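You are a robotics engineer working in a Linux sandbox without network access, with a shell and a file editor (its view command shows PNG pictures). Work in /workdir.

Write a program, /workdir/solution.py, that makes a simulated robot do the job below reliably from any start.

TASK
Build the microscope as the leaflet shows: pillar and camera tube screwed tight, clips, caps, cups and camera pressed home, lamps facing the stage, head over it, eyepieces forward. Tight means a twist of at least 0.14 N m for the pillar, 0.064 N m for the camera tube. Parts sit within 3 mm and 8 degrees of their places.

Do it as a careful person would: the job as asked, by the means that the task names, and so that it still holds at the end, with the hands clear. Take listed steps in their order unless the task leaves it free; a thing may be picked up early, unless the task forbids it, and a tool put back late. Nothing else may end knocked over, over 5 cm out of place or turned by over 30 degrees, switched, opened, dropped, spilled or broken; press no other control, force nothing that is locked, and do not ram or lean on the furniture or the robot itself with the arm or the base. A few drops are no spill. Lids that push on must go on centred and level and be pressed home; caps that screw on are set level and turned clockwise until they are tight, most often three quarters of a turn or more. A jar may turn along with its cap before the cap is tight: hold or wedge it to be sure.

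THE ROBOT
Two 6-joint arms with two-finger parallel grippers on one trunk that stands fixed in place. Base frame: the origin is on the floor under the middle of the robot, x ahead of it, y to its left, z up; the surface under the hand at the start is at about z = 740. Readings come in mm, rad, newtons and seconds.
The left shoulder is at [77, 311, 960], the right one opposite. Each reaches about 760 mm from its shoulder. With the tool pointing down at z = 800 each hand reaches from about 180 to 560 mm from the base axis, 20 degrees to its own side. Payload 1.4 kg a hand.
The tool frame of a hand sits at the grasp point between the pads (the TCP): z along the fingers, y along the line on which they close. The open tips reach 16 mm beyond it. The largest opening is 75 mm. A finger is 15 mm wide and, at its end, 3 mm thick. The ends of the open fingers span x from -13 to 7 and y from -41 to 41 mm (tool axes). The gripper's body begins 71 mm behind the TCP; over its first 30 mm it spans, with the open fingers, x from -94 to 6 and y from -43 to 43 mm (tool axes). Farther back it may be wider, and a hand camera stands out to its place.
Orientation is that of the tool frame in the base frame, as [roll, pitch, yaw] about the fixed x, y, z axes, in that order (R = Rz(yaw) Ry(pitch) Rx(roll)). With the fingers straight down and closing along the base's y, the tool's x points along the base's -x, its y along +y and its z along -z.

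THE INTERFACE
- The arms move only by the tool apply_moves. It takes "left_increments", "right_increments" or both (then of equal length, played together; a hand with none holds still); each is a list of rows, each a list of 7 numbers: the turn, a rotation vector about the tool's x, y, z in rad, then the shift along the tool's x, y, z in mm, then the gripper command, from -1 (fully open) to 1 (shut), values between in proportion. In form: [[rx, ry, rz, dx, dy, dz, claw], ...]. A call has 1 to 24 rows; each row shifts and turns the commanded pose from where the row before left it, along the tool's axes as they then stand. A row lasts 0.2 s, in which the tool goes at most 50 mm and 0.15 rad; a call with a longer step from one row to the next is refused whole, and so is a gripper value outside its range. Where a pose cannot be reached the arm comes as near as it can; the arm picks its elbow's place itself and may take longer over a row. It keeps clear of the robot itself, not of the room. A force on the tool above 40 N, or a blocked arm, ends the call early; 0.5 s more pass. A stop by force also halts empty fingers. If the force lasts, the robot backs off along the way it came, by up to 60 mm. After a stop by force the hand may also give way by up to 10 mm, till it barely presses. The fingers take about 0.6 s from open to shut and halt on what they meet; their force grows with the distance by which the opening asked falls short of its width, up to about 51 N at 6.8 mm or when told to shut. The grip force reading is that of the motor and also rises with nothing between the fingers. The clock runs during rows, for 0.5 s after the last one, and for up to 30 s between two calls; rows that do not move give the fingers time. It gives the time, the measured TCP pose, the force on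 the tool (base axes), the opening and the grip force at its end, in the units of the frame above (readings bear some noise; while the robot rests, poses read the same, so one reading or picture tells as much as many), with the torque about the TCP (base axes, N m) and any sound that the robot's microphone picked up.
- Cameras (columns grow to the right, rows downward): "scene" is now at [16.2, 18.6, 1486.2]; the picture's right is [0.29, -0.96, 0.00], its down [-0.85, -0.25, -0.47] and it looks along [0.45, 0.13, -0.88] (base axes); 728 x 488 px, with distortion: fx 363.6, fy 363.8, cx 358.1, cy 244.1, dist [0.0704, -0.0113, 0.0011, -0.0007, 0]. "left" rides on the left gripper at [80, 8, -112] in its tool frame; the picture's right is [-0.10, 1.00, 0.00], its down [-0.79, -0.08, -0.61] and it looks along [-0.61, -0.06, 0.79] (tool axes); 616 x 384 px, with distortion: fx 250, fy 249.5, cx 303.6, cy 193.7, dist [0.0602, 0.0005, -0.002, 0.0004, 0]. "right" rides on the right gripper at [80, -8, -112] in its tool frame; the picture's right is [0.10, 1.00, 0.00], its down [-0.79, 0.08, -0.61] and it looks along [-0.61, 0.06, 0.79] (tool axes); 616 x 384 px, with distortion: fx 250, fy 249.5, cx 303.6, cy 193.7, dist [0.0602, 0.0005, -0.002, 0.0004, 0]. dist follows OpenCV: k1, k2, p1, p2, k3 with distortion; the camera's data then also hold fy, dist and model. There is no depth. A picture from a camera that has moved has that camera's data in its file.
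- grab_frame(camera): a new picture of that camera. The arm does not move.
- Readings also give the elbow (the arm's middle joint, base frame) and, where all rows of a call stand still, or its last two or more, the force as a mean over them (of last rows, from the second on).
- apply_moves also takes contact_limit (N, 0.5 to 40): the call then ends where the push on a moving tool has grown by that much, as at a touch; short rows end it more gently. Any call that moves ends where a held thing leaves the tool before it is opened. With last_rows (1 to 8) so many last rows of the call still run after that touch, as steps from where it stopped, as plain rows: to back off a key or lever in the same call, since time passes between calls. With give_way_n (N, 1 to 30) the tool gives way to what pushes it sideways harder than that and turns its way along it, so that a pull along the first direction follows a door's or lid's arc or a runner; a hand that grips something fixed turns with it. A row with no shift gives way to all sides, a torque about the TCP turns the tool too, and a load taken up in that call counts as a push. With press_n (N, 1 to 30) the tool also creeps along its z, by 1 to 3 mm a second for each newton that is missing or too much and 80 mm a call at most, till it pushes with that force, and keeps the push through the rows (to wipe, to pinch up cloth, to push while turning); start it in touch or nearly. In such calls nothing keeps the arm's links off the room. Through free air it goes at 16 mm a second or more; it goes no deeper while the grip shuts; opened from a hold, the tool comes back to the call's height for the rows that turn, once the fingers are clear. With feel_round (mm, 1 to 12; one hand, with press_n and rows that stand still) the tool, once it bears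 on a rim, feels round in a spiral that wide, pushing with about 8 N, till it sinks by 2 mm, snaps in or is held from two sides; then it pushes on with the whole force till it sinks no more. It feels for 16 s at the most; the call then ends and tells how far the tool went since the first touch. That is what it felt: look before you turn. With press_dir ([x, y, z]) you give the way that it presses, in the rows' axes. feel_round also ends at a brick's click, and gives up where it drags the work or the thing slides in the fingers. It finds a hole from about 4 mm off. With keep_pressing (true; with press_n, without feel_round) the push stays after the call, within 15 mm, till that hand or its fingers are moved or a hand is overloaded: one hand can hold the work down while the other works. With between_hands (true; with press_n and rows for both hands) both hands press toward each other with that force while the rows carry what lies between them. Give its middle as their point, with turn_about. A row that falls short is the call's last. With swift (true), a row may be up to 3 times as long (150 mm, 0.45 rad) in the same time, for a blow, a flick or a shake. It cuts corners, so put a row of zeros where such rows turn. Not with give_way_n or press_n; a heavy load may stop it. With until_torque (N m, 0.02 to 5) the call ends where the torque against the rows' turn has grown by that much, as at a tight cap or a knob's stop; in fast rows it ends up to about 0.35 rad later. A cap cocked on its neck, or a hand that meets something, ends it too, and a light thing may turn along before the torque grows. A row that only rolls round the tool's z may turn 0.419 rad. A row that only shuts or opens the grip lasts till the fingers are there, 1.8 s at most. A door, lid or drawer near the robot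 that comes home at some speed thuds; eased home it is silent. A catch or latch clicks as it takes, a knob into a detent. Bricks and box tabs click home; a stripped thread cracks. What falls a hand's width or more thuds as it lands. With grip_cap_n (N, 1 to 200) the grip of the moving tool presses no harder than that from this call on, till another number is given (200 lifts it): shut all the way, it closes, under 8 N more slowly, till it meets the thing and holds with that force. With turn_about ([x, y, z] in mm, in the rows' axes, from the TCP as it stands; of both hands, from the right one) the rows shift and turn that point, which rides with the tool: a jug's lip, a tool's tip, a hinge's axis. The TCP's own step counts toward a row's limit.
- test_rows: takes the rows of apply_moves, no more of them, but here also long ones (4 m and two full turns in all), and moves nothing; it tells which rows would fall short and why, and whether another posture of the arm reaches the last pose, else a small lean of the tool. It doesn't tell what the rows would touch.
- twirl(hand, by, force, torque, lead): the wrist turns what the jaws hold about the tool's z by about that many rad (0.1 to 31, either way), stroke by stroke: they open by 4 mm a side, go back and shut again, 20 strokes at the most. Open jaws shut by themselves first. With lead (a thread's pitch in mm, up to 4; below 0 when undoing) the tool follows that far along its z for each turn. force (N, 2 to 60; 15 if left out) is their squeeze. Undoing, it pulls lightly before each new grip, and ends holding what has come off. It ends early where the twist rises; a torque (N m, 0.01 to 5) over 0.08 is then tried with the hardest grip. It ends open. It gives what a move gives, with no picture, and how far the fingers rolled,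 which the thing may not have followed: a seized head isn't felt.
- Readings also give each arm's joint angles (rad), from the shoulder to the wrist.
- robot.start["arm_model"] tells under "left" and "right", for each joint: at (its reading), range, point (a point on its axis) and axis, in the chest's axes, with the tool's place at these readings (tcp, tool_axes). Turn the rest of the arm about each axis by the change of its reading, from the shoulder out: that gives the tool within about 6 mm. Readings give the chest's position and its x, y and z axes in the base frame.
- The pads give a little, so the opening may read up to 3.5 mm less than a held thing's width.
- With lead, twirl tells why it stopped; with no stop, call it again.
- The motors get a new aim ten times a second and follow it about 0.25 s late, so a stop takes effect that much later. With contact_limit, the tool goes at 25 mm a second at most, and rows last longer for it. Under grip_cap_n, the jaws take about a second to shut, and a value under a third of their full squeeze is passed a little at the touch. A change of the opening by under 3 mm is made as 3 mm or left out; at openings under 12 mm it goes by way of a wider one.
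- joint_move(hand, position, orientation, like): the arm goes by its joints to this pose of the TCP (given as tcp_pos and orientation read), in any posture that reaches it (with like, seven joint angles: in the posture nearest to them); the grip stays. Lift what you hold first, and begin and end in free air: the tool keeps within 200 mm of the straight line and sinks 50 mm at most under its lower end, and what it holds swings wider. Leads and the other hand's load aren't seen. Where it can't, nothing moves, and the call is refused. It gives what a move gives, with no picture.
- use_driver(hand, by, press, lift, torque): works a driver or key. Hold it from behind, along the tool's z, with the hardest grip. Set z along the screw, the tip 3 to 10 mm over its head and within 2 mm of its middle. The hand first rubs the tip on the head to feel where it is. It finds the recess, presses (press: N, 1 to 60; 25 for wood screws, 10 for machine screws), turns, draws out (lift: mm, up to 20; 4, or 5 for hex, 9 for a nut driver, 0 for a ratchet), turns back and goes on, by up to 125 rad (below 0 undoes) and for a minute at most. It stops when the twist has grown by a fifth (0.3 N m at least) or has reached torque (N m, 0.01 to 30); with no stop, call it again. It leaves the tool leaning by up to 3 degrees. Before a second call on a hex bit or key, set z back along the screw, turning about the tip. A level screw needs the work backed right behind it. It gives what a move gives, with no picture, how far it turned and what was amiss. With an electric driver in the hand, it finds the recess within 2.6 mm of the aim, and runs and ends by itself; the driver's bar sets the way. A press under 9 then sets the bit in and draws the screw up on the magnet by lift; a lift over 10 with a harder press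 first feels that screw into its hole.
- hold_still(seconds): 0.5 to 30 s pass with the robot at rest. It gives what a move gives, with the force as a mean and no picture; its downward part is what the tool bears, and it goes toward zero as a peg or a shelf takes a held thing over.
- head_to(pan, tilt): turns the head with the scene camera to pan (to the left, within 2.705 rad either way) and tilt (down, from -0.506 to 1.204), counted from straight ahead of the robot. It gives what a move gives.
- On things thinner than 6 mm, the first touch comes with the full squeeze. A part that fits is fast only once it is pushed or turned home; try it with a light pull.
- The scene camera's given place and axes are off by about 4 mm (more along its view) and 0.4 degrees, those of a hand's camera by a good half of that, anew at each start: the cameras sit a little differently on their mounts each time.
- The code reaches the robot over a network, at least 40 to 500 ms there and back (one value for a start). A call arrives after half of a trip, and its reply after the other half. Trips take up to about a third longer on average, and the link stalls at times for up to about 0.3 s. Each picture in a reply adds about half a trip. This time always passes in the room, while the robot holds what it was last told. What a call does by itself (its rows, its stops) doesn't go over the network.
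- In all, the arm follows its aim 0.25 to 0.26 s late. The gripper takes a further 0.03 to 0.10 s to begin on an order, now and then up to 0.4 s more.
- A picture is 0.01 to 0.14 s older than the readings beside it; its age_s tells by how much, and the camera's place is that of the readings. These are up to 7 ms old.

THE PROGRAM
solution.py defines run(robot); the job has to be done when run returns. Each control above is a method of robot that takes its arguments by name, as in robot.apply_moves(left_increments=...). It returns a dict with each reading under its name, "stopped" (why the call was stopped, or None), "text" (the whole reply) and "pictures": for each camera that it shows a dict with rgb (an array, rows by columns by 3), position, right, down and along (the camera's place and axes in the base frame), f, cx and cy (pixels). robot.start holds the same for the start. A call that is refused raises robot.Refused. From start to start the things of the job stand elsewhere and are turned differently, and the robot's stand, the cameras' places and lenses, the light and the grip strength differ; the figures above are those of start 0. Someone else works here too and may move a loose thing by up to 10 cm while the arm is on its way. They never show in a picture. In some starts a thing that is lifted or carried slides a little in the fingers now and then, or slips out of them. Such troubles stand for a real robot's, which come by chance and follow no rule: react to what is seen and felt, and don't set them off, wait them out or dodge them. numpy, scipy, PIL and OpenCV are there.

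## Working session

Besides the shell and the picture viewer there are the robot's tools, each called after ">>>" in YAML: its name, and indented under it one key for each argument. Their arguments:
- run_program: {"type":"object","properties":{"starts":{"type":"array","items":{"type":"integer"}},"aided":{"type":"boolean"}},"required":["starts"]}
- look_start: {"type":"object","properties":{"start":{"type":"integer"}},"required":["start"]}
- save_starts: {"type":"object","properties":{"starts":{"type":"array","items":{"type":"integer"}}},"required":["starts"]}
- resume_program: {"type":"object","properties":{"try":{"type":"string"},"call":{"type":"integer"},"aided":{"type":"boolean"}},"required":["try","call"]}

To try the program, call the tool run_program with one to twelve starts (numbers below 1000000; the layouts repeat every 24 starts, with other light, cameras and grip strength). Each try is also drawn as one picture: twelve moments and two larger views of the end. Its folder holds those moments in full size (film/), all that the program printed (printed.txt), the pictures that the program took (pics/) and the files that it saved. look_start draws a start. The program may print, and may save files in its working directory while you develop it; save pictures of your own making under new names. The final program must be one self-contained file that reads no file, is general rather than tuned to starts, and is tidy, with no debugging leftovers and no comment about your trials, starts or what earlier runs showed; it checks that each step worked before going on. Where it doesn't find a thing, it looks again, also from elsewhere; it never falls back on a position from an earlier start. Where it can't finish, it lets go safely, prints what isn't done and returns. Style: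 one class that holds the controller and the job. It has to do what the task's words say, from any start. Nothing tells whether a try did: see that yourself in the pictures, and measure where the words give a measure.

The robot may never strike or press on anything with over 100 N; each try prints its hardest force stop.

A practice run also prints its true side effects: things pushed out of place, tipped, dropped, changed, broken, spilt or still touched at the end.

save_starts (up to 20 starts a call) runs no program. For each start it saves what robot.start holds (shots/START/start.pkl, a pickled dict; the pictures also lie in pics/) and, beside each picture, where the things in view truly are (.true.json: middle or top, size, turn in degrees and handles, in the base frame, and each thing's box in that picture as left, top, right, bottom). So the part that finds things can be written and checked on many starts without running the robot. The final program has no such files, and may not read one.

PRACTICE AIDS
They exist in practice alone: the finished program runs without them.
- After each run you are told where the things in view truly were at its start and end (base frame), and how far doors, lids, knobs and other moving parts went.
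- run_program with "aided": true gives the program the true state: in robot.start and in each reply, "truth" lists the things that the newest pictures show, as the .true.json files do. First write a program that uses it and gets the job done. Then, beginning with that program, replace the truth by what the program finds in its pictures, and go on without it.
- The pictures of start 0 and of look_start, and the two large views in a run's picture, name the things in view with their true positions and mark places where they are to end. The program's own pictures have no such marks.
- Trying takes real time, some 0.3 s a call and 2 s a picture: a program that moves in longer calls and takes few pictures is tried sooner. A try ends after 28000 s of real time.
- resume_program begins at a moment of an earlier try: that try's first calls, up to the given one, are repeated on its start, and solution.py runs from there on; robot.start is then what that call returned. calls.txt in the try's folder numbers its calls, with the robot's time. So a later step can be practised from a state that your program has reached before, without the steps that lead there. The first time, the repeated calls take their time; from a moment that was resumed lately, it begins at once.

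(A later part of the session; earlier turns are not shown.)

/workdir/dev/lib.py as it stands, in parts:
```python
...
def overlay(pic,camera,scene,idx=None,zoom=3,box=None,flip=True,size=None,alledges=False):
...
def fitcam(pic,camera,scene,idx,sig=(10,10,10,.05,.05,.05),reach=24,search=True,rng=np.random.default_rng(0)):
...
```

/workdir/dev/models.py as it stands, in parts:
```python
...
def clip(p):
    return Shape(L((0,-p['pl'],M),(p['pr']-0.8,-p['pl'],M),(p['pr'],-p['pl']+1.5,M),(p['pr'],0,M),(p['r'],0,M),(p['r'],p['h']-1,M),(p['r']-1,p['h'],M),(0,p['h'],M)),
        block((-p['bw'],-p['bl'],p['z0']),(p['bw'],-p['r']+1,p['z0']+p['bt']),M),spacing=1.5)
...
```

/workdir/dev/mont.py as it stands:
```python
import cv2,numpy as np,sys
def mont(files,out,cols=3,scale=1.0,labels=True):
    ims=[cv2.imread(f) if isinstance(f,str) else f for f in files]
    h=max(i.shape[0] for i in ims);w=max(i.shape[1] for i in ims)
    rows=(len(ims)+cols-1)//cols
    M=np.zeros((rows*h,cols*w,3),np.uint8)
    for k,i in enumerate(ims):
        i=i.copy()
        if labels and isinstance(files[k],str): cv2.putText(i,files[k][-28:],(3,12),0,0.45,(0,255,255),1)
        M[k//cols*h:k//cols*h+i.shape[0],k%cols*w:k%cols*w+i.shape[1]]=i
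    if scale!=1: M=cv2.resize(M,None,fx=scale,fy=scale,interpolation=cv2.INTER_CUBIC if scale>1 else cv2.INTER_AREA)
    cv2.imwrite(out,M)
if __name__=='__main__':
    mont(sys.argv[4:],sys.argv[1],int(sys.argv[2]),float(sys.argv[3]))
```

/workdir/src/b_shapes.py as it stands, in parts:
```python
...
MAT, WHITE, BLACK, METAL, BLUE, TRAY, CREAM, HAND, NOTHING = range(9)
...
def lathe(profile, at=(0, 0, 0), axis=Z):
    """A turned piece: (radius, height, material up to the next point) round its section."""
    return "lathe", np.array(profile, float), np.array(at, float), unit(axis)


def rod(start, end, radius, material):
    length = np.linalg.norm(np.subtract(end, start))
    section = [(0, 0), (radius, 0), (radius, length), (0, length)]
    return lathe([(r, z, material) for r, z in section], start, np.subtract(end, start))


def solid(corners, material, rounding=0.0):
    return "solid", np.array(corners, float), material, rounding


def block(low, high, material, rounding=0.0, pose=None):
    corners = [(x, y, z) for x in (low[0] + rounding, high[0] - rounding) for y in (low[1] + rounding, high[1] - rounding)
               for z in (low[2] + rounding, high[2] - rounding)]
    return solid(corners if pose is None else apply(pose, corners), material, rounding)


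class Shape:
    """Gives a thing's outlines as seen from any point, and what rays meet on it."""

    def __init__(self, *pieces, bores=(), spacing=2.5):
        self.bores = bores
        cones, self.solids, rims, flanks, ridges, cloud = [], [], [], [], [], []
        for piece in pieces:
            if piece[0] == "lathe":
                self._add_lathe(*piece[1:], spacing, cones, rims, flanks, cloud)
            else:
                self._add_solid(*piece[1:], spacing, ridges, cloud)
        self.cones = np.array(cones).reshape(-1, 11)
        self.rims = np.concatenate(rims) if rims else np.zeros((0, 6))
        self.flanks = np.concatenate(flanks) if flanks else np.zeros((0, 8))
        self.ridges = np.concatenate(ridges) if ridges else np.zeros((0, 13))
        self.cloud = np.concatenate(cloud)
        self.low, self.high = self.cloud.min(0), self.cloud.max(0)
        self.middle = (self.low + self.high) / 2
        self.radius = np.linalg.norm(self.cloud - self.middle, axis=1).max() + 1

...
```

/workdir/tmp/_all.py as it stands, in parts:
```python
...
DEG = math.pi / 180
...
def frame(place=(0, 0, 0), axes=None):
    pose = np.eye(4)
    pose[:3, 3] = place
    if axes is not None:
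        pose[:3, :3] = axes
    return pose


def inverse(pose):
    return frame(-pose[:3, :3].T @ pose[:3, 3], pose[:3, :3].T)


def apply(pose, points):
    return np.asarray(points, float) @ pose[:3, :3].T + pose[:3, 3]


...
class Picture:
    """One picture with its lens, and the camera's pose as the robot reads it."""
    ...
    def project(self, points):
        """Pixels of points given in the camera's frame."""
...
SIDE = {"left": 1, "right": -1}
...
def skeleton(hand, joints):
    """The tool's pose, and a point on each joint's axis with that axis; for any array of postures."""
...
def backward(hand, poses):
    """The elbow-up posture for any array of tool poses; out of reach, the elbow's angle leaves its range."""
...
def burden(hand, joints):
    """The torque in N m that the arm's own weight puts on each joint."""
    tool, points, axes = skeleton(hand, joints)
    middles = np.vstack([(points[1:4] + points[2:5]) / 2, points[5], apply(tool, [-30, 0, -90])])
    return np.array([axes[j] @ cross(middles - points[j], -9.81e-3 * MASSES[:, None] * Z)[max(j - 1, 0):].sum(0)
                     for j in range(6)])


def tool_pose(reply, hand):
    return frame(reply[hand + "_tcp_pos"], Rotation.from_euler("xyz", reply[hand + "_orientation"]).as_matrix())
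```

View /workdir/tmp/a.png

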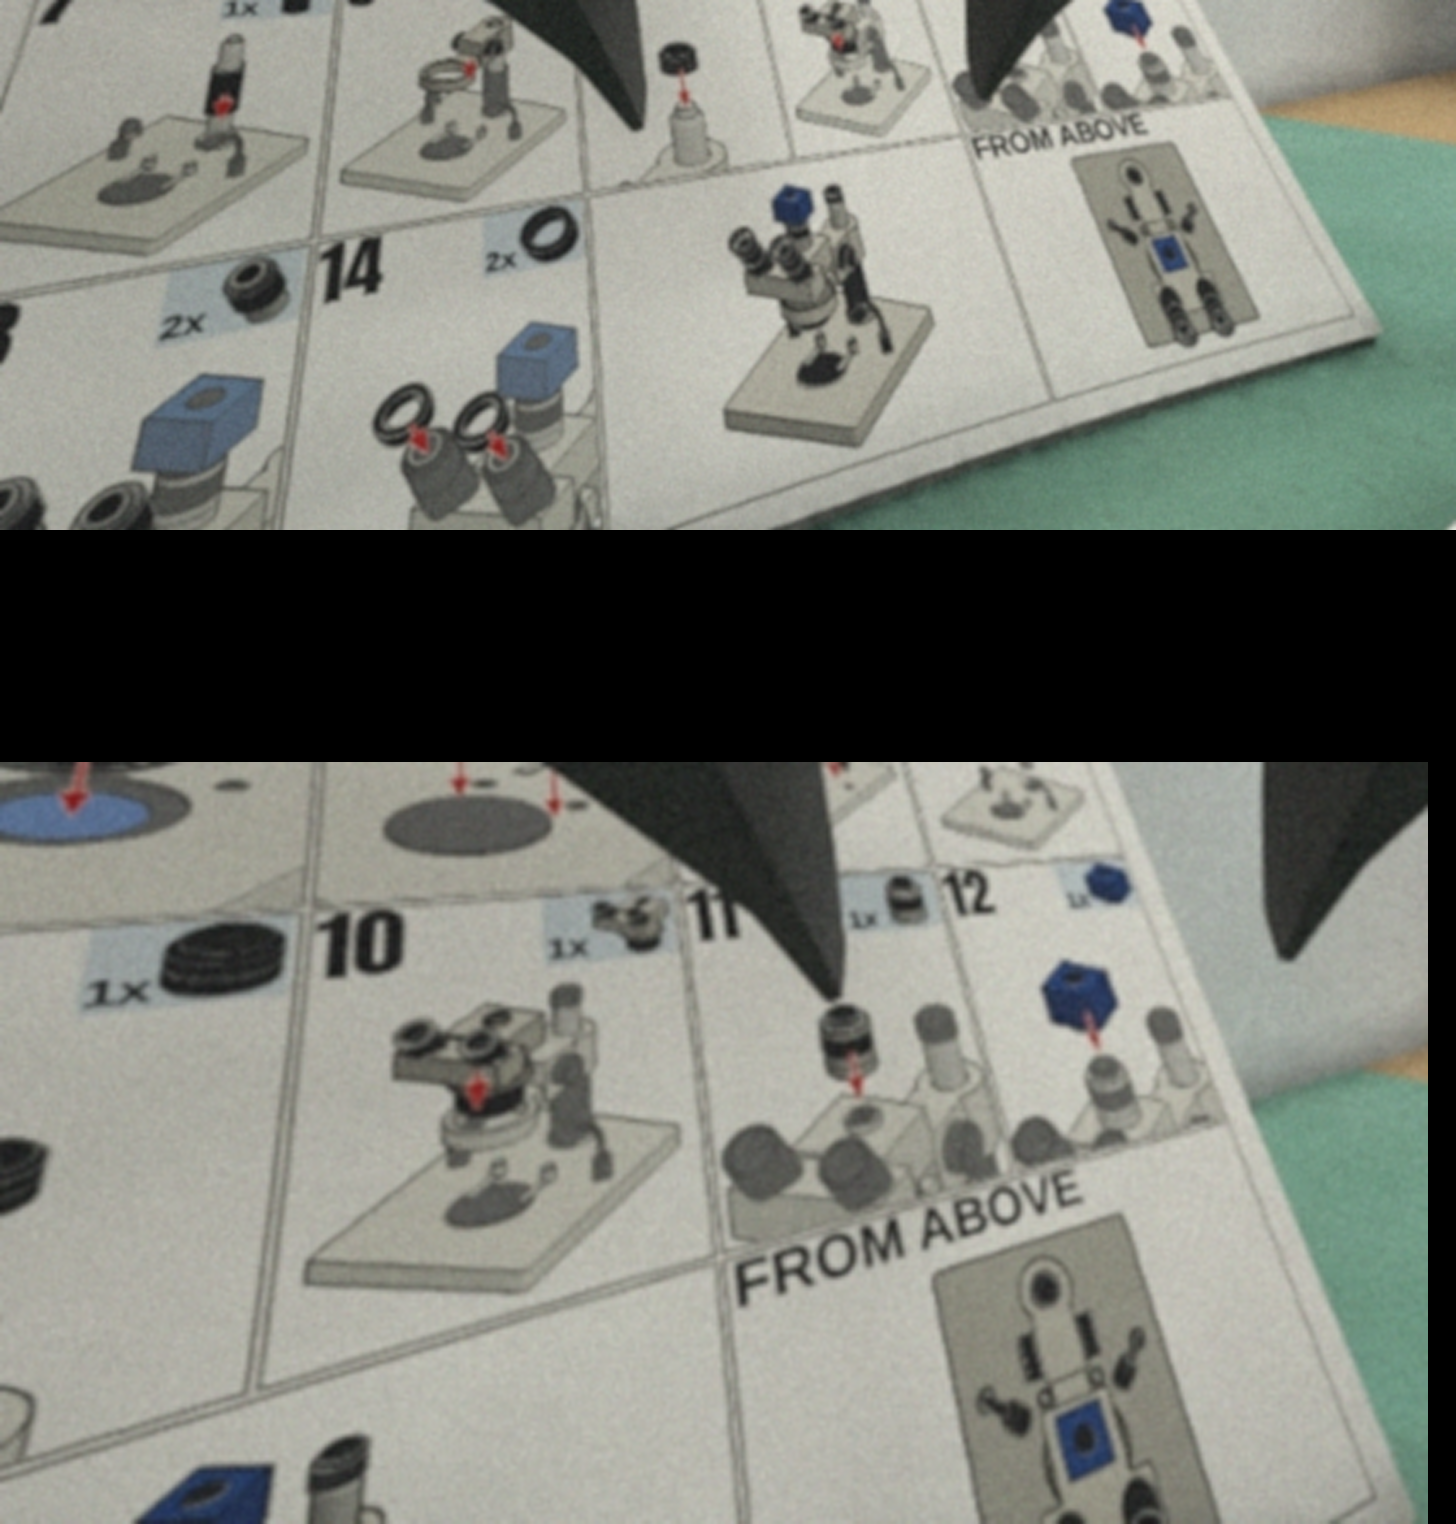

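```bash
cd /workdir && python - <<'E'
s=open('src/b_shapes.py').read()
s=s.replace('''        cones, self.solids, rims, flanks, ridges, cloud = [], [], [], [], [], []
        for piece in pieces:
            if piece[0] == "lathe":
''','''        self.lathes = [piece[1:] for piece in pieces if piece[0] == "lathe"]
        self.templates = {}
        cones, self.solids, rims, flanks, ridges, cloud = [], [], [], [], [], []
        for piece in pieces:
            if piece[0] == "lathe":
''')
s=s.replace('''    """Gives a thing's outlines as seen from any point, and what rays meet on it."""''','''    """Gives a thing's outlines as seen from any point, what rays meet on it and how far points are from it."""''')
s=s.rstrip('\n')+'''

    def distance(self, points):
        """The distance of points from the surface, below zero inside."""
        least = np.full(len(points), np.inf)
        for profile, at, axis in self.lathes:
            z = ((points - at) @ axis)[:, None]
            r = np.sqrt(np.maximum(((points - at) ** 2).sum(1, keepdims=True) - z * z, 0)) - profile[:-1, 0]
            z = z - profile[:-1, 1]
            dr, dz = np.diff(profile[:, :2], axis=0).T
            f = np.clip((r * dr + z * dz) / (dr * dr + dz * dz + 1e-9), 0, 1)
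            inside = (((z >= 0) != (z >= dz)) & ((z * dr - r * dz) * dz > 0)).sum(1) % 2
            least = np.minimum(least, np.sqrt(((r - f * dr) ** 2 + (z - f * dz) ** 2).min(1)) * (1 - 2 * inside))
        for planes, _ in self.solids:
            out = points @ planes[:, :3].T + planes[:, 3]
            out = np.linalg.norm(np.maximum(out, 0), axis=1) + np.minimum(out.max(1), 0)
            for x, y, radius in self.bores:
                out = np.maximum(out, radius - np.hypot(points[:, 0] - x, points[:, 1] - y))
            least = np.minimum(least, out)
        return least


'''
open('src/b_shapes.py','w').write(s)
E
cat > src/c_parts.py <<'E'
# ---------------------------------------------------------------- the kit

DECK = 22.0
TUBE_AXIS = np.array([0, -math.sin(30 * DEG), math.cos(30 * DEG)])


def ring(inner, outer, height, material, at=(0, 0, 0)):
    return lathe([(r, z, material) for r, z in ((inner, 0), (outer, 0), (outer, height), (inner, height), (inner, 0))], at)


def socket(x, y, mouth, bore):
    section = [(0, 0), (mouth, 0), (mouth, DECK), (bore, DECK - 2), (bore, DECK - 10), (0, DECK - 10)]
    return lathe([(r, z, BLACK) for r, z in section], (x, y, 0))


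def post(x, y, radius, bore, height):
    return lathe([(0, 0, TRAY), (radius, 0, TRAY), (radius, height, TRAY), (bore, height, TRAY), (bore, 6, TRAY),
                  (0, 6, TRAY)], (x, y, 0))


SOCKETS = [(x, 10, 4.4, 2.2) for x in (-22, 22)] + [(x, 22, 6.4, 4.2) for x in (-64, 64)]
GOOSENECK = [(0, 0, 24.5), (0, -0.3, 45.6), (0, -6, 56.7), (0, -20.7, 61.1)]
SHAPES = {
    "base": Shape(
        block((-85, -110, 0), (85, 110, DECK), WHITE), *(socket(*s) for s in SOCKETS),
        lathe([(0, 0, WHITE), (30.3, 0, WHITE), (30.3, DECK, BLACK), (30.2, DECK - 4.2, BLACK), (20.1, DECK - 4.2, WHITE),
               (20.1, DECK - 7.2, WHITE), (13.8, DECK - 7.2, CREAM), (0, DECK - 7.2, CREAM)], (0, -30, 0)),
        lathe([(0, DECK, WHITE), (18, DECK, WHITE), (18, 28, WHITE), (4.2, 28, METAL), (4.2, 41, METAL), (0, 41, METAL)],
              (0, 75, 0)),
        bores=[s[:3] for s in SOCKETS] + [(0, -30, 30.2)]),
    "filter": Shape(rod((0, 0, 0), (0, 0, 3), 20, BLUE)),
    "plate": Shape(rod((0, 0, 0), (0, 0, 5), 30, BLACK)),
    "clip": Shape(
        lathe([(r, z, METAL) for r, z in ((0, -8), (1.2, -8), (1.9, -6.5), (1.9, 0), (5.5, 0), (5.5, 13.5), (4.5, 14.5),
                                          (0, 14.5))]),
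        block((-4.2, -38.8, 2.2), (4.2, -4.5, 3.2), METAL), spacing=1.5),
    "lamp": Shape(
        lathe([(0, -11, METAL), (3, -11, METAL), (4, -9.5, METAL), (4, 0, BLACK), (7.3, 0, BLACK), (7.3, 20.5, BLACK),
               (5.2, 24.5, BLACK), (0, 24.5, BLACK)]),
        *(rod(a, b, 2.4, METAL) for a, b in zip(GOOSENECK, GOOSENECK[1:])),
        lathe([(0, 0, BLACK), (4.8, 0, BLACK), (8.5, 6.4, BLACK), (8.5, 20.5, BLACK), (7.3, 20.5, CREAM), (0, 20.5, CREAM)],
              (0, -15.2, 59.7), (0, -math.cos(32 * DEG), -math.sin(32 * DEG))), spacing=2),
    "pillar": Shape(lathe([(r, z, METAL) for r, z in ((0, 13), (4.3, 13), (4.3, 0), (11, 0), (11, 148.8), (9, 150.8),
                                                      (7.2, 150.8), (7.2, 158), (0, 158))])),
    "sleeve": Shape(ring(11.5, 16, 70, BLACK)),
    "arm": Shape(
        ring(11.8, 22.2, 46, WHITE), ring(27, 34.2, 17.5, WHITE, (0, -105.5, 0)),
        block((-17, -58.5, 0), (17, -14, 46), WHITE, 1), block((-15, -76.5, 0), (15, -56, 17.6), WHITE, 1),
        *(lathe([(0, 17, BLACK), (14.35, 17, BLACK), (14.35, 31, BLACK), (13.3, 32, BLACK), (0, 32, BLACK)],
                (0, -39.4, 26.7), way * X) for way in (1, -1))),
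    "cap": Shape(lathe([(r, z, BLACK) for r, z in ((0, 8), (7.3, 8), (7.3, 0), (13, 0), (13, 12.2), (11.1, 16), (0, 16))]),
                 spacing=2),
    "head": Shape(
        lathe([(0, -33, BLACK), (20.5, -33, BLACK), (25, -23, BLACK), (25, 0, WHITE), (32, 0, WHITE), (32, 6, WHITE),
               (29.4, 11, BLACK), (29.4, 23, WHITE), (29.4, 27.4, WHITE), (0, 27.4, WHITE)]),
        block((-28, -26, 27.4), (28, 32, 61), WHITE, 3), block((-45, -56.5, 30), (45, -20.5, 56.5), WHITE, 3),
        lathe([(0, 61, METAL), (10, 61, METAL), (10, 67.5, METAL), (7.2, 67.5, BLACK), (0, 67.5, BLACK)], (0, 8, 0)),
        *(lathe([(r, z, BLACK) for r, z in ((0, -42), (15, -42), (15, 0), (12, 0), (12, -21), (0, -21))],
                (x, -56.4, 82.7), TUBE_AXIS) for x in (-28, 28))),
    "tube": Shape(lathe([(0, 10, BLACK), (10, 10, METAL), (10, 0, METAL), (15, 0, METAL), (15, 13.4, BLACK),
                         (15, 27.1, METAL), (15, 32.1, METAL), (14, 33.1, METAL), (10.2, 33.1, BLACK), (10.2, 39.3, BLACK),
                         (0, 39.3, BLACK)]), spacing=2),
    "camera": Shape(
        block((-19, -19, 6), (19, 19, 36), BLUE, 2.3), ring(10.4, 15, 6, BLACK), rod((0, 0, 35), (0, 0, 36.1), 9, BLACK),
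        spacing=2),
    "eyepiece": Shape(lathe([(0, -19.5, METAL), (11.3, -19.5, METAL), (11.3, 0, BLACK), (14.5, 0, BLACK), (14.5, 23.3, BLACK),
                             (12.5, 23.3, BLACK), (12.5, 26.4, BLACK), (11.2, 27.9, BLACK), (10.2, 27.9, WHITE),
                             (7.1, 27.9, BLACK), (0, 27.9, BLACK)]), spacing=2),
    "cup": Shape(lathe([(r, z, BLACK) for r, z in ((12.4, 0), (15.8, 0), (16.9, 13.5), (12.4, 13.5), (10, 6), (12.4, 5),
                                                   (12.4, 0))]), spacing=2),
    "wide tray": Shape(
        block((-120, -70, 0), (180, 70, 4.5), TRAY), rod((0, 0, 4.5), (0, 0, 14), 15, TRAY),
        rod((-80, 0, 4.5), (-80, 0, 14), 12, TRAY), post(71, 12, 7, 3, 19), post(116, 12, 7, 3, 19),
        post(159, 52, 9.5, 4.6, 21), post(159, -27, 9.5, 4.6, 21), spacing=4),
    "small tray": Shape(block((-170, -68, 0), (40, 52, 4.5), TRAY), ring(26, 32, 42, TRAY, (-100, 0, 0)), spacing=4),
}


def hand_shape(hand, width):
    """The gripper at an opening, in the tool's frame."""
    def section(way, z, back, inner, outer):
        return [(x, way * (width / 2 + y), z) for x in (7.5, back) for y in (inner, outer)]

    pieces = [block((-94, -43, -101), (6, 43, -71), HAND), rod((-44, 0, -100), (-44, 0, -200), 33, HAND),
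              block((68, 8 * SIDE[hand] - 13, -140), (98, 8 * SIDE[hand] + 13, -114), HAND)]
    for way in (1, -1):
        tip, waist, root = section(way, 16.2, -3, 0, 3), section(way, -9, -21, 0.1, 6.8), section(way, -50, -55, 3.5, 24)
        pieces += [solid(tip + waist, HAND), solid(waist + root + section(way, -71, -62, 4.5, 24), HAND)]
    ends = sorted((SIDE[hand] * (width / 2 + 24), SIDE[hand] * (width / 2 - 72)))
    return Shape(*pieces, block((-2, ends[0], -72), (8.3, ends[1], -62), HAND), spacing=3)


E
cat > dev/t14.py <<'E'
from lib import *
CC=pickle.load(open('tmp/cams7.pkl','rb')); run='007_start23'; L=pickle.load(open(f'runs/{run}/log.pkl','rb'))
ims=[]
for i in (38,39,40,41):
    e=L[i]; pic=Picture(e['pic']); T=tool_pose(e['r'],'right'); sh=hand_shape('right',e['r']['right_width'])
    C,_,sc=fitcam(pic,CC[run,i],[(sh,T)],[0],sig=(15,15,15,.04,.04,.04),reach=40); print(sc)
    im=overlay(pic,C,[(sh,T)],zoom=1.4,alledges=True); 
    _,P,_=skeleton('right',backward('right',T))
    for p in apply(inverse(C),P):
        if p[2]>10: u=(np.array([616,384])-pic.project(p))*1.4; cv2.circle(im,(int(u[0]),int(u[1])),int(35*250*1.4/p[2]),(0,0,255),1)
    ims.append(im)
mont(ims,'tmp/a.png',2)
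E
python dev/t14.py
```

```text
0.3534214497116529
0.25017112381252476
0.3196275250459327
0.48078711530497464
```

View /workdir/tmp/a.png

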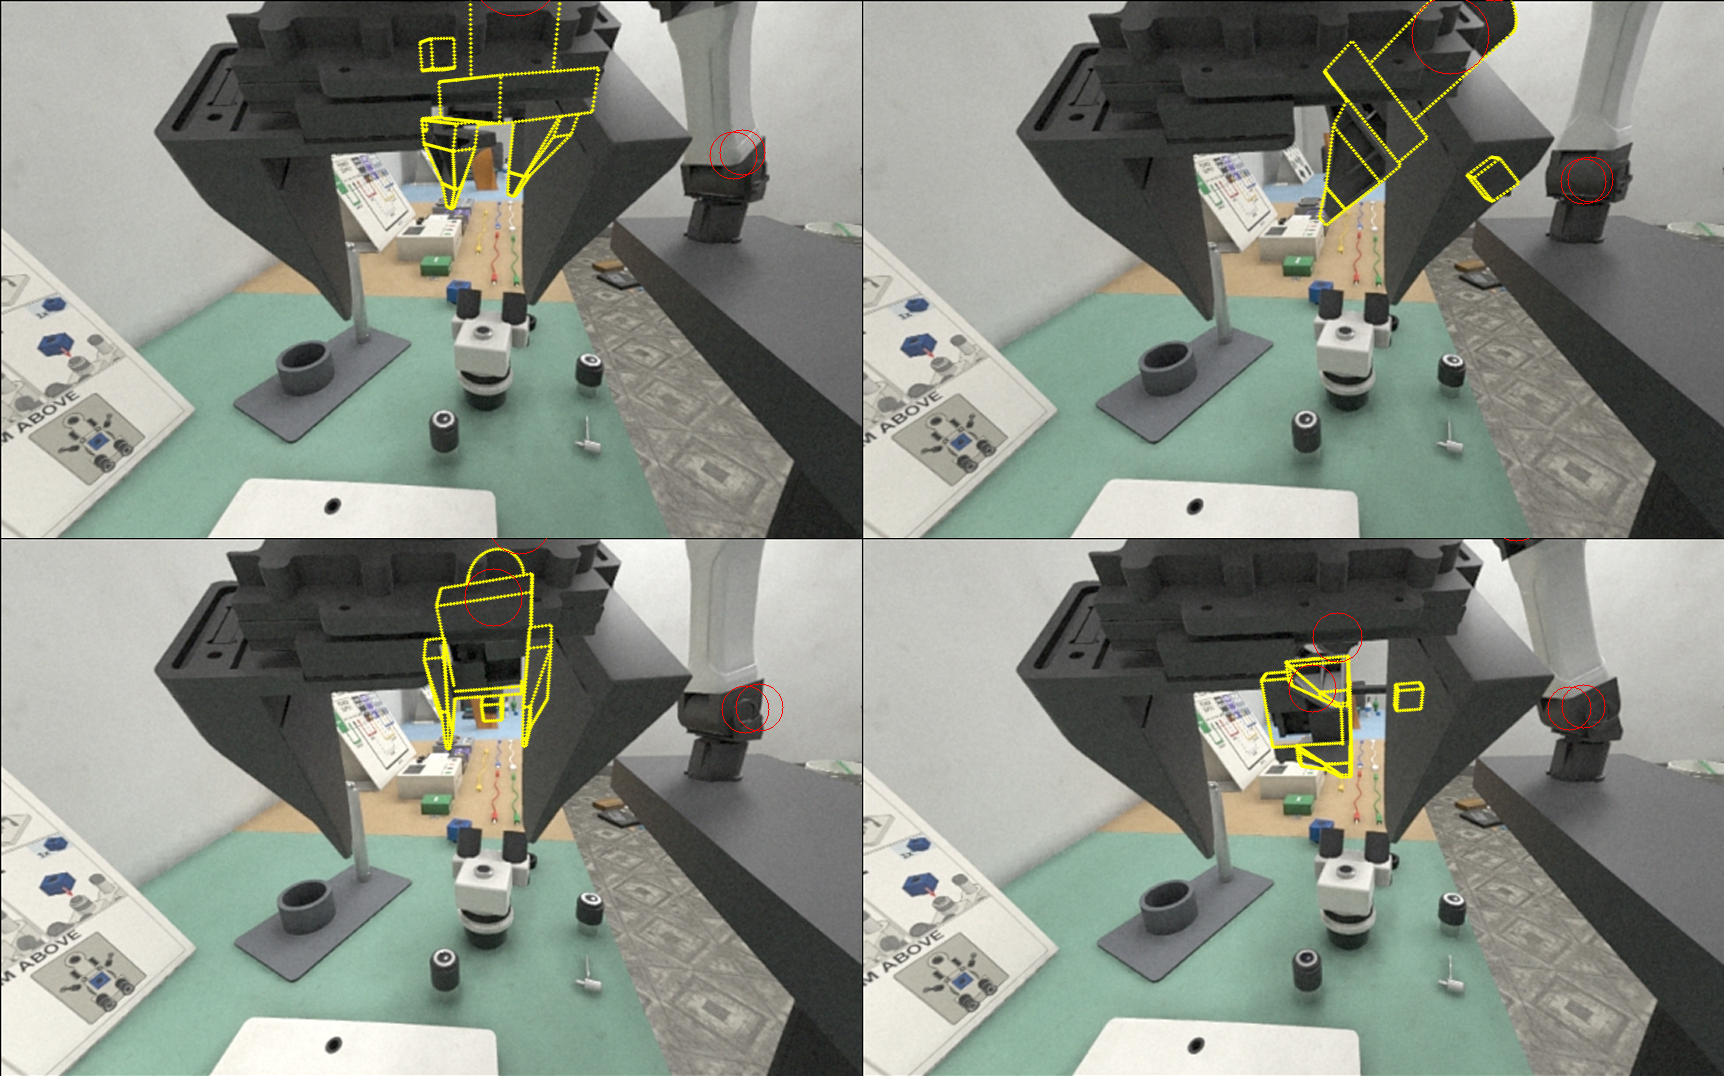

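```bash
cd /workdir && cat >> src/e_kinematics.py <<'E'


def gripper_balls():
    """Balls that fill a gripper: x, y, z in the tool's frame, radius, and the share of the opening that adds to y."""
    balls = []
    for z in (14.7, 11, 6.5, 1, -6, -15, -26, -40, -58):
        back, inner, outer = (np.interp(-z, (-16.2, 9, 50, 71), v) for v in ((-3, -21, -55, -62), (0, 0, 3.5, 4.5),
                                                                           (3, 6.8, 24, 24)))
        r = (outer - inner) / 2
        for x in np.linspace(back + r, 7.5 - r, int((7.5 - back - 2 * r) / (2 * r + 1.5)) + 2):
            balls += [(x, way * (inner + r), z, r, way / 2) for way in (1, -1)]
    balls += [(x, y, -86, 17, 0) for x in (-79, -56, -32, -9) for y in (-28, 0, 28)]
    balls += [(x, y, -75, 5, 0) for x in (-90, 2) for y in (-39, -13, 13, 39)]
    balls += [(x, way * 65, -70, 8, -way / 2) for x in (2, -86) for way in (1, -1)]
    balls += [(-44, 0, -125, 38, 0), (-44, 0, -166, 44, 0), (5, 0, -122, 16, 0), (32, 0, -124, 14, 0), (58, 0, -124, 14, 0),
              (84, 0, -124, 22, 0)]
    return np.array(balls)


BALLS = gripper_balls()
LINK_BALLS = [(1, 0.6, 42), (1, 1.0, 48), (2, 0.25, 46), (2, 0.5, 40), (2, 0.75, 38), (2, 1.0, 44), (3, 0.5, 42)]
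RADII = np.concatenate([BALLS[:, 3], [r for _, _, r in LINK_BALLS]])


def balls(hand, joints, width):
    """The middles of the balls that fill the gripper and the arm, for any array of postures."""
    tool, points, _ = skeleton(hand, joints)
    inside = BALLS[:, :3] + np.asarray(width, float)[..., None, None] * BALLS[:, 4:] * Y
    links = np.stack([points[..., j, :] * (1 - f) + points[..., j + 1, :] * f for j, f, _ in LINK_BALLS], -2)
    return np.concatenate([inside @ np.swapaxes(tool[..., :3, :3], -1, -2) + tool[..., None, :3, 3], links], -2)
E
cat > dev/t14.py <<'E'
from lib import *
print(len(RADII)); ims=[]
for s in (0,5,9,14):
    st=pickle.load(open(f'shots/{s}/start.pkl','rb')); pic=Picture(st['pictures']['scene']); im=cv2.resize((255*(pic.rgb[...,::-1]/255.)**0.6).astype(np.uint8),None,fx=1.3,fy=1.3,interpolation=cv2.INTER_CUBIC)
    for h in SIDE:
        B=apply(inverse(pic.read),balls(h,backward(h,tool_pose(st,h)),75))
        for p,r in zip(B,RADII):
            if r>4: u=pic.project(p)*1.3; cv2.circle(im,(int(u[0]),int(u[1])),int(r*pic.lens[0,0]*1.3/p[2]),(0,255,255),1)
    ims.append(im)
mont(ims,'tmp/a.png',2)
E
python dev/t14.py
```

```text
103
```

View /workdir/tmp/a.png

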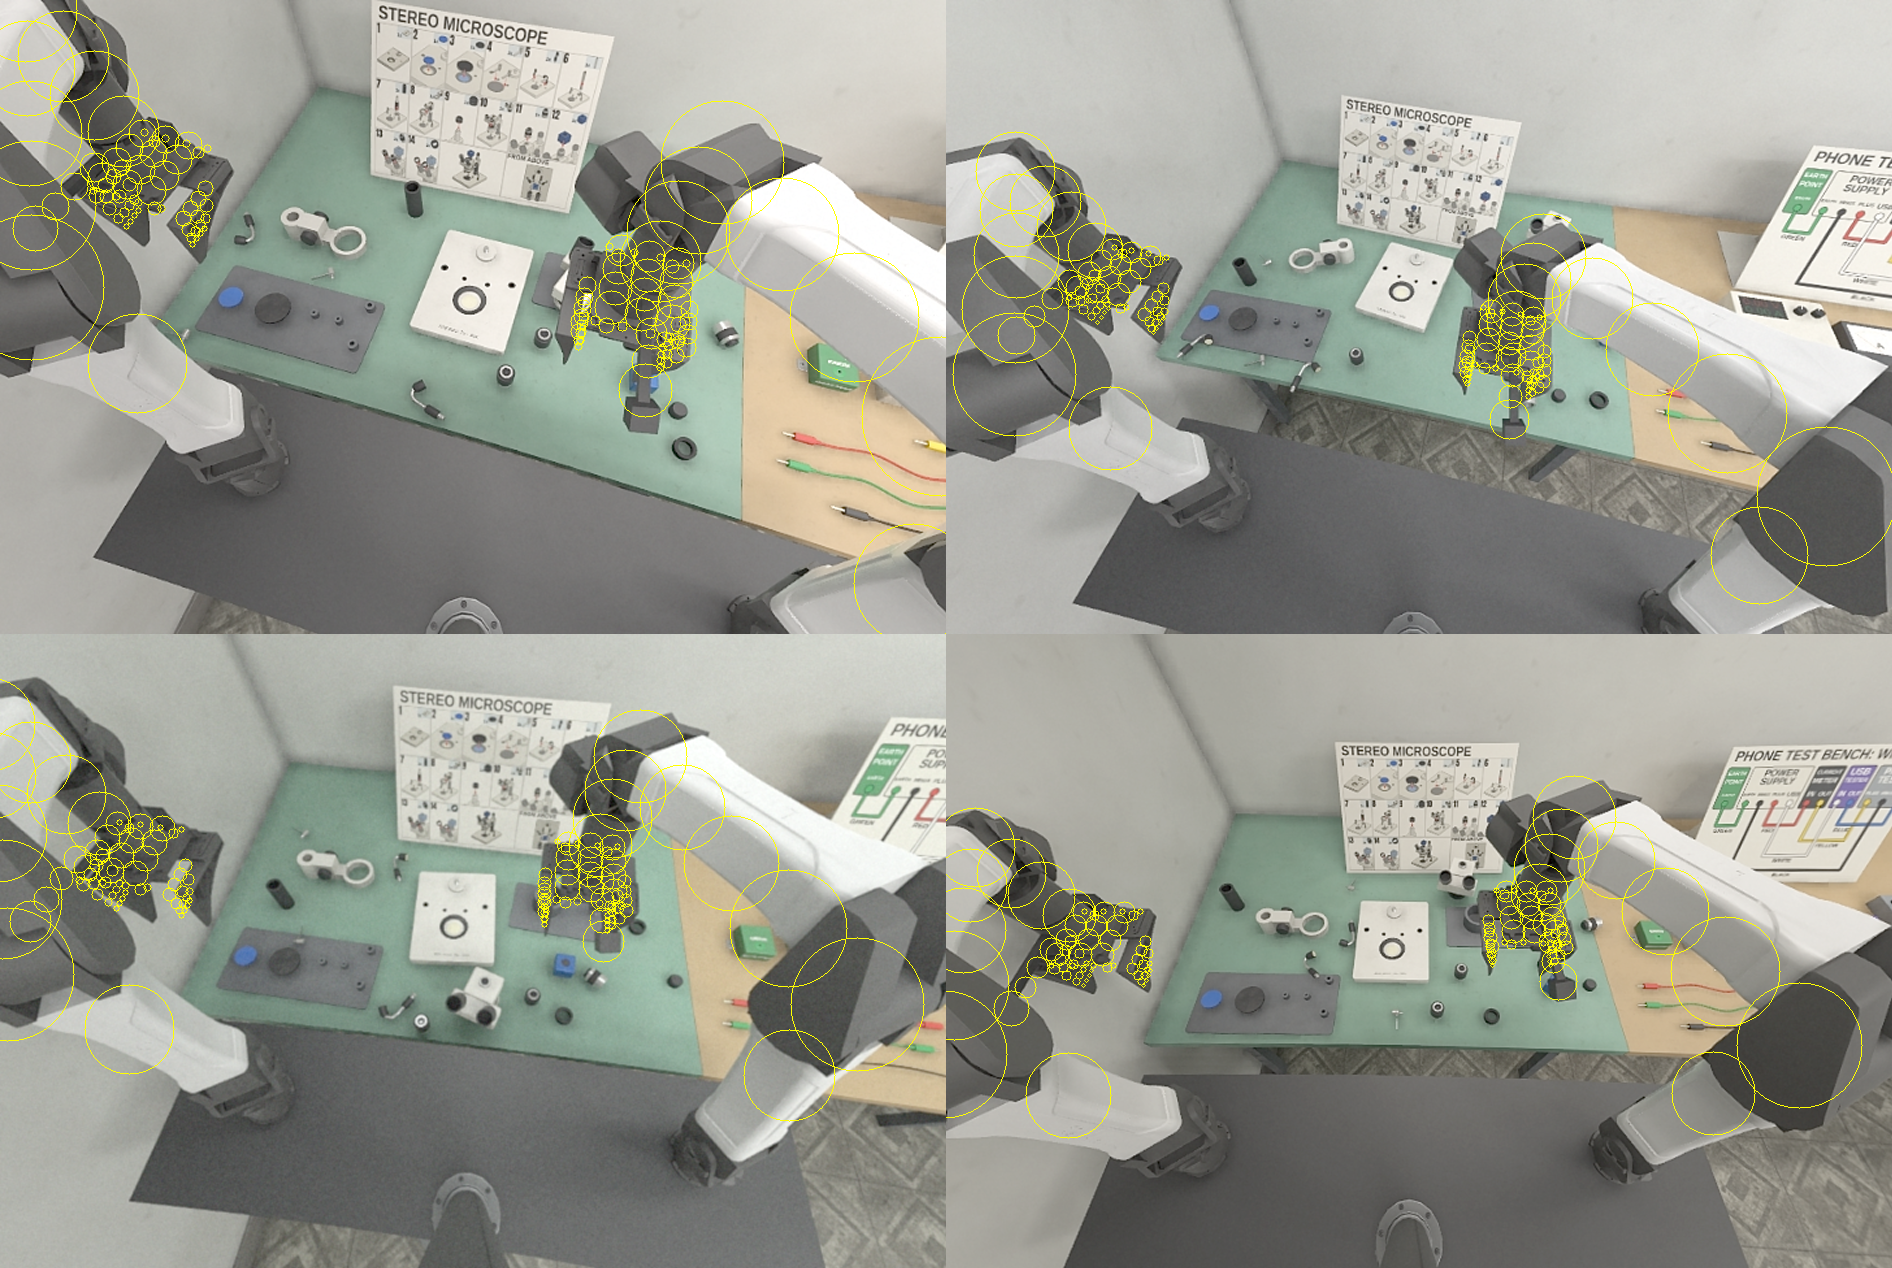

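```bash
cd /workdir && cat > dev/t15.py <<'E'
from lib import *
for run in ('008_start2','008_start23'):
    L=pickle.load(open(f'runs/{run}/log.pkl','rb')); segs=[]; prev=None
    for e in L:
        q=backward(e['h'],tool_pose(e['r'],e['h'])); c=backward(e['h'],e['cmd'])
        if e['tag']=='rand':
            if prev[0]!='rand': segs.append([])
            segs[-1].append((c-q,q-prev[1],burden(e['h'],q)))
        prev=(e['tag'],q)
    for s in segs:
        lag,mv,b=(np.array(v) for v in zip(*s)); out=[]
        for j in range(6):
            k=abs(mv[:,j])>0.003; A=np.column_stack([np.ones(k.sum()),np.sign(mv[k,j])]); x=np.linalg.lstsq(A,lag[k,j],rcond=None)[0]
            out.append('%5.1f %5.1f (%.1f)'%(x[0]*1e3,x[1]*1e3,(lag[k,j]-A@x).std()*1e3))
        print(run,' | '.join(out),b.mean(0))
    s=segs[0]
    for lag,mv,b in s[:25]: print(np.round(mv*1e3),np.round(lag*1e3,1)) if run=='008_start2' else 0
E
python dev/t15.py
```

```text
008_start2  -0.4   4.9 (2.5) |   5.0   4.8 (12.4) | -12.9   5.5 (8.6) |   3.5   8.5 (5.8) |   0.8   6.0 (2.4) |   0.6   5.2 (3.5) [ 0.   10.11  5.1   0.03 -0.   -0.  ]
008_start2  -0.8   4.2 (2.2) |   3.6  13.6 (3.0) | -12.0   9.7 (3.2) |   4.6   9.9 (5.1) |  -1.5   3.9 (2.0) |  -1.7   6.4 (2.3) [ 0.    9.14  6.2   1.34  0.04 -0.07]
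008_start2   3.1   2.7 (2.1) |   3.3   8.5 (3.5) |  -4.2   7.5 (3.1) |  -2.6   7.7 (3.0) |   2.9   5.5 (3.7) |   1.8   6.2 (3.8) [0.   5.8  5.71 0.64 0.01 0.02]
[  7.   5. -48. -38.  27.  40.] [  4.6  -9.8  -8.5 -11.9   7.    4.1]
[ 12.  -7.  85.  64. -85.   1.] [  3.8  20.2 -18.4  19.5  -5.6  -3.1]
[ -5.   2. -12. -14.  34. -43.] [ -4.6   1.1 -28.   -2.2   8.3  -7.4]
[-56.   8. -16.   3.   3.  51.] [ -7.8  20.6 -15.1   6.1   3.    5.6]
[ 54.   3.  -3. -19. -19. -20.] [ 5.6 15.9 -9.  -1.7 -7.9 -7.5]
[-21.  -2.   4.  23.  19. -24.] [ -7.1   5.1 -12.2  14.9   8.3  -5.8]
[ 6.  2. -6.  5.  2. -2.] [  3.6  -2.9 -27.    7.1  -1.5  -1. ]
[ 32.   7. -20.  14. -31. -21.] [  5.9  21.4 -24.2  14.6  -6.7  -7. ]
[-36.  11. -14. -81.  27. -23.] [ -4.1  11.1 -11.2  -2.9   7.6  -0.7]
[  7. -17.  31.   7.  65.  12.] [  5.  -13.4  -5.1   8.    7.1   7.3]
[  6.  16.  -2.  83. -41.   7.] [  5.2  23.2 -22.2  15.6  -5.4   7.4]
[ 14.   1.  -2. -25.   3.  11.] [  5.3   4.7 -17.1   1.5  -8.2   6.9]
[-25.  -5.  16.  17. -46.  29.] [ -9.8  10.9 -13.8  20.7  -7.8   3.6]
[ 54. -45.  13.   7.  83. -56.] [  2.4  -4.7 -14.4  19.7   9.8 -10.2]
[ -6.  46. -28. -67.  -6.  74.] [ -0.9  17.  -19.1  -2.8  -2.6   8.8]
[-42.  -9.  27. -24. -10. -28.] [-1.  -6.2 -8.5 -1.6 -0.9 -0.5]
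[  5. -16.  -8.  47.   2. -29.] [  2.3  -5.9 -26.    7.5  -4.7 -11.4]
[-30.  -0.  -9.  15. -18.  -3.] [ -6.8   8.3 -30.3  19.4  -8.8   3.2]
[ 66.   6. -56. -22.   2.  18.] [ -0.4 -14.3  -3.3 -12.3  -4.1   6.6]
[-32.  -3.  17.  44.  -0.  54.] [-7.9 -6.3  3.4  7.2  1.1  1.6]
[ -6.   4.  34. -62. -22.  -3.] [ -2.8  15.2   5.9 -11.5  -3.5  -1.3]
[  5.   3.  -5.   2.   1. -73.] [ 5.4  1.  -4.9 -0.7 -1.  -3. ]
[-22.  -1.   3.   7.  22.   1.] [-5.3 14.1 -2.7 -0.4  6.9 -4.9]
[ -1.  -3.  22.  42. -35.  -3.] [ 0.9  7.3 -3.4 13.3 -2.6 -2.6]
[ 23.   4. -26.   3.   7.   2.] [  9.    4.3 -23.9   6.9   2.8   3.6]
008_start23  -0.2   3.9 (2.2) |   3.9  13.9 (3.5) | -12.1   7.2 (5.2) |   3.8   6.3 (4.9) |  -0.1   6.6 (2.9) |   0.1   5.5 (1.7) [ 0.   10.11  5.1   0.03 -0.   -0.  ]
008_start23  -1.3   4.4 (1.5) |   4.1  13.7 (2.0) | -10.5   7.9 (3.1) |   2.8   9.4 (6.2) |  -1.3   7.1 (3.4) |  -2.1   5.1 (2.8) [ 0.    9.14  6.2   1.34  0.04 -0.07]
008_start23   3.2   4.0 (2.8) |   3.2   9.4 (4.6) |  -5.3   9.2 (3.7) |  -2.2   8.4 (2.9) |   1.9   5.7 (3.4) |   2.1   7.6 (2.4) [0.   5.79 5.71 0.64 0.01 0.02]
```

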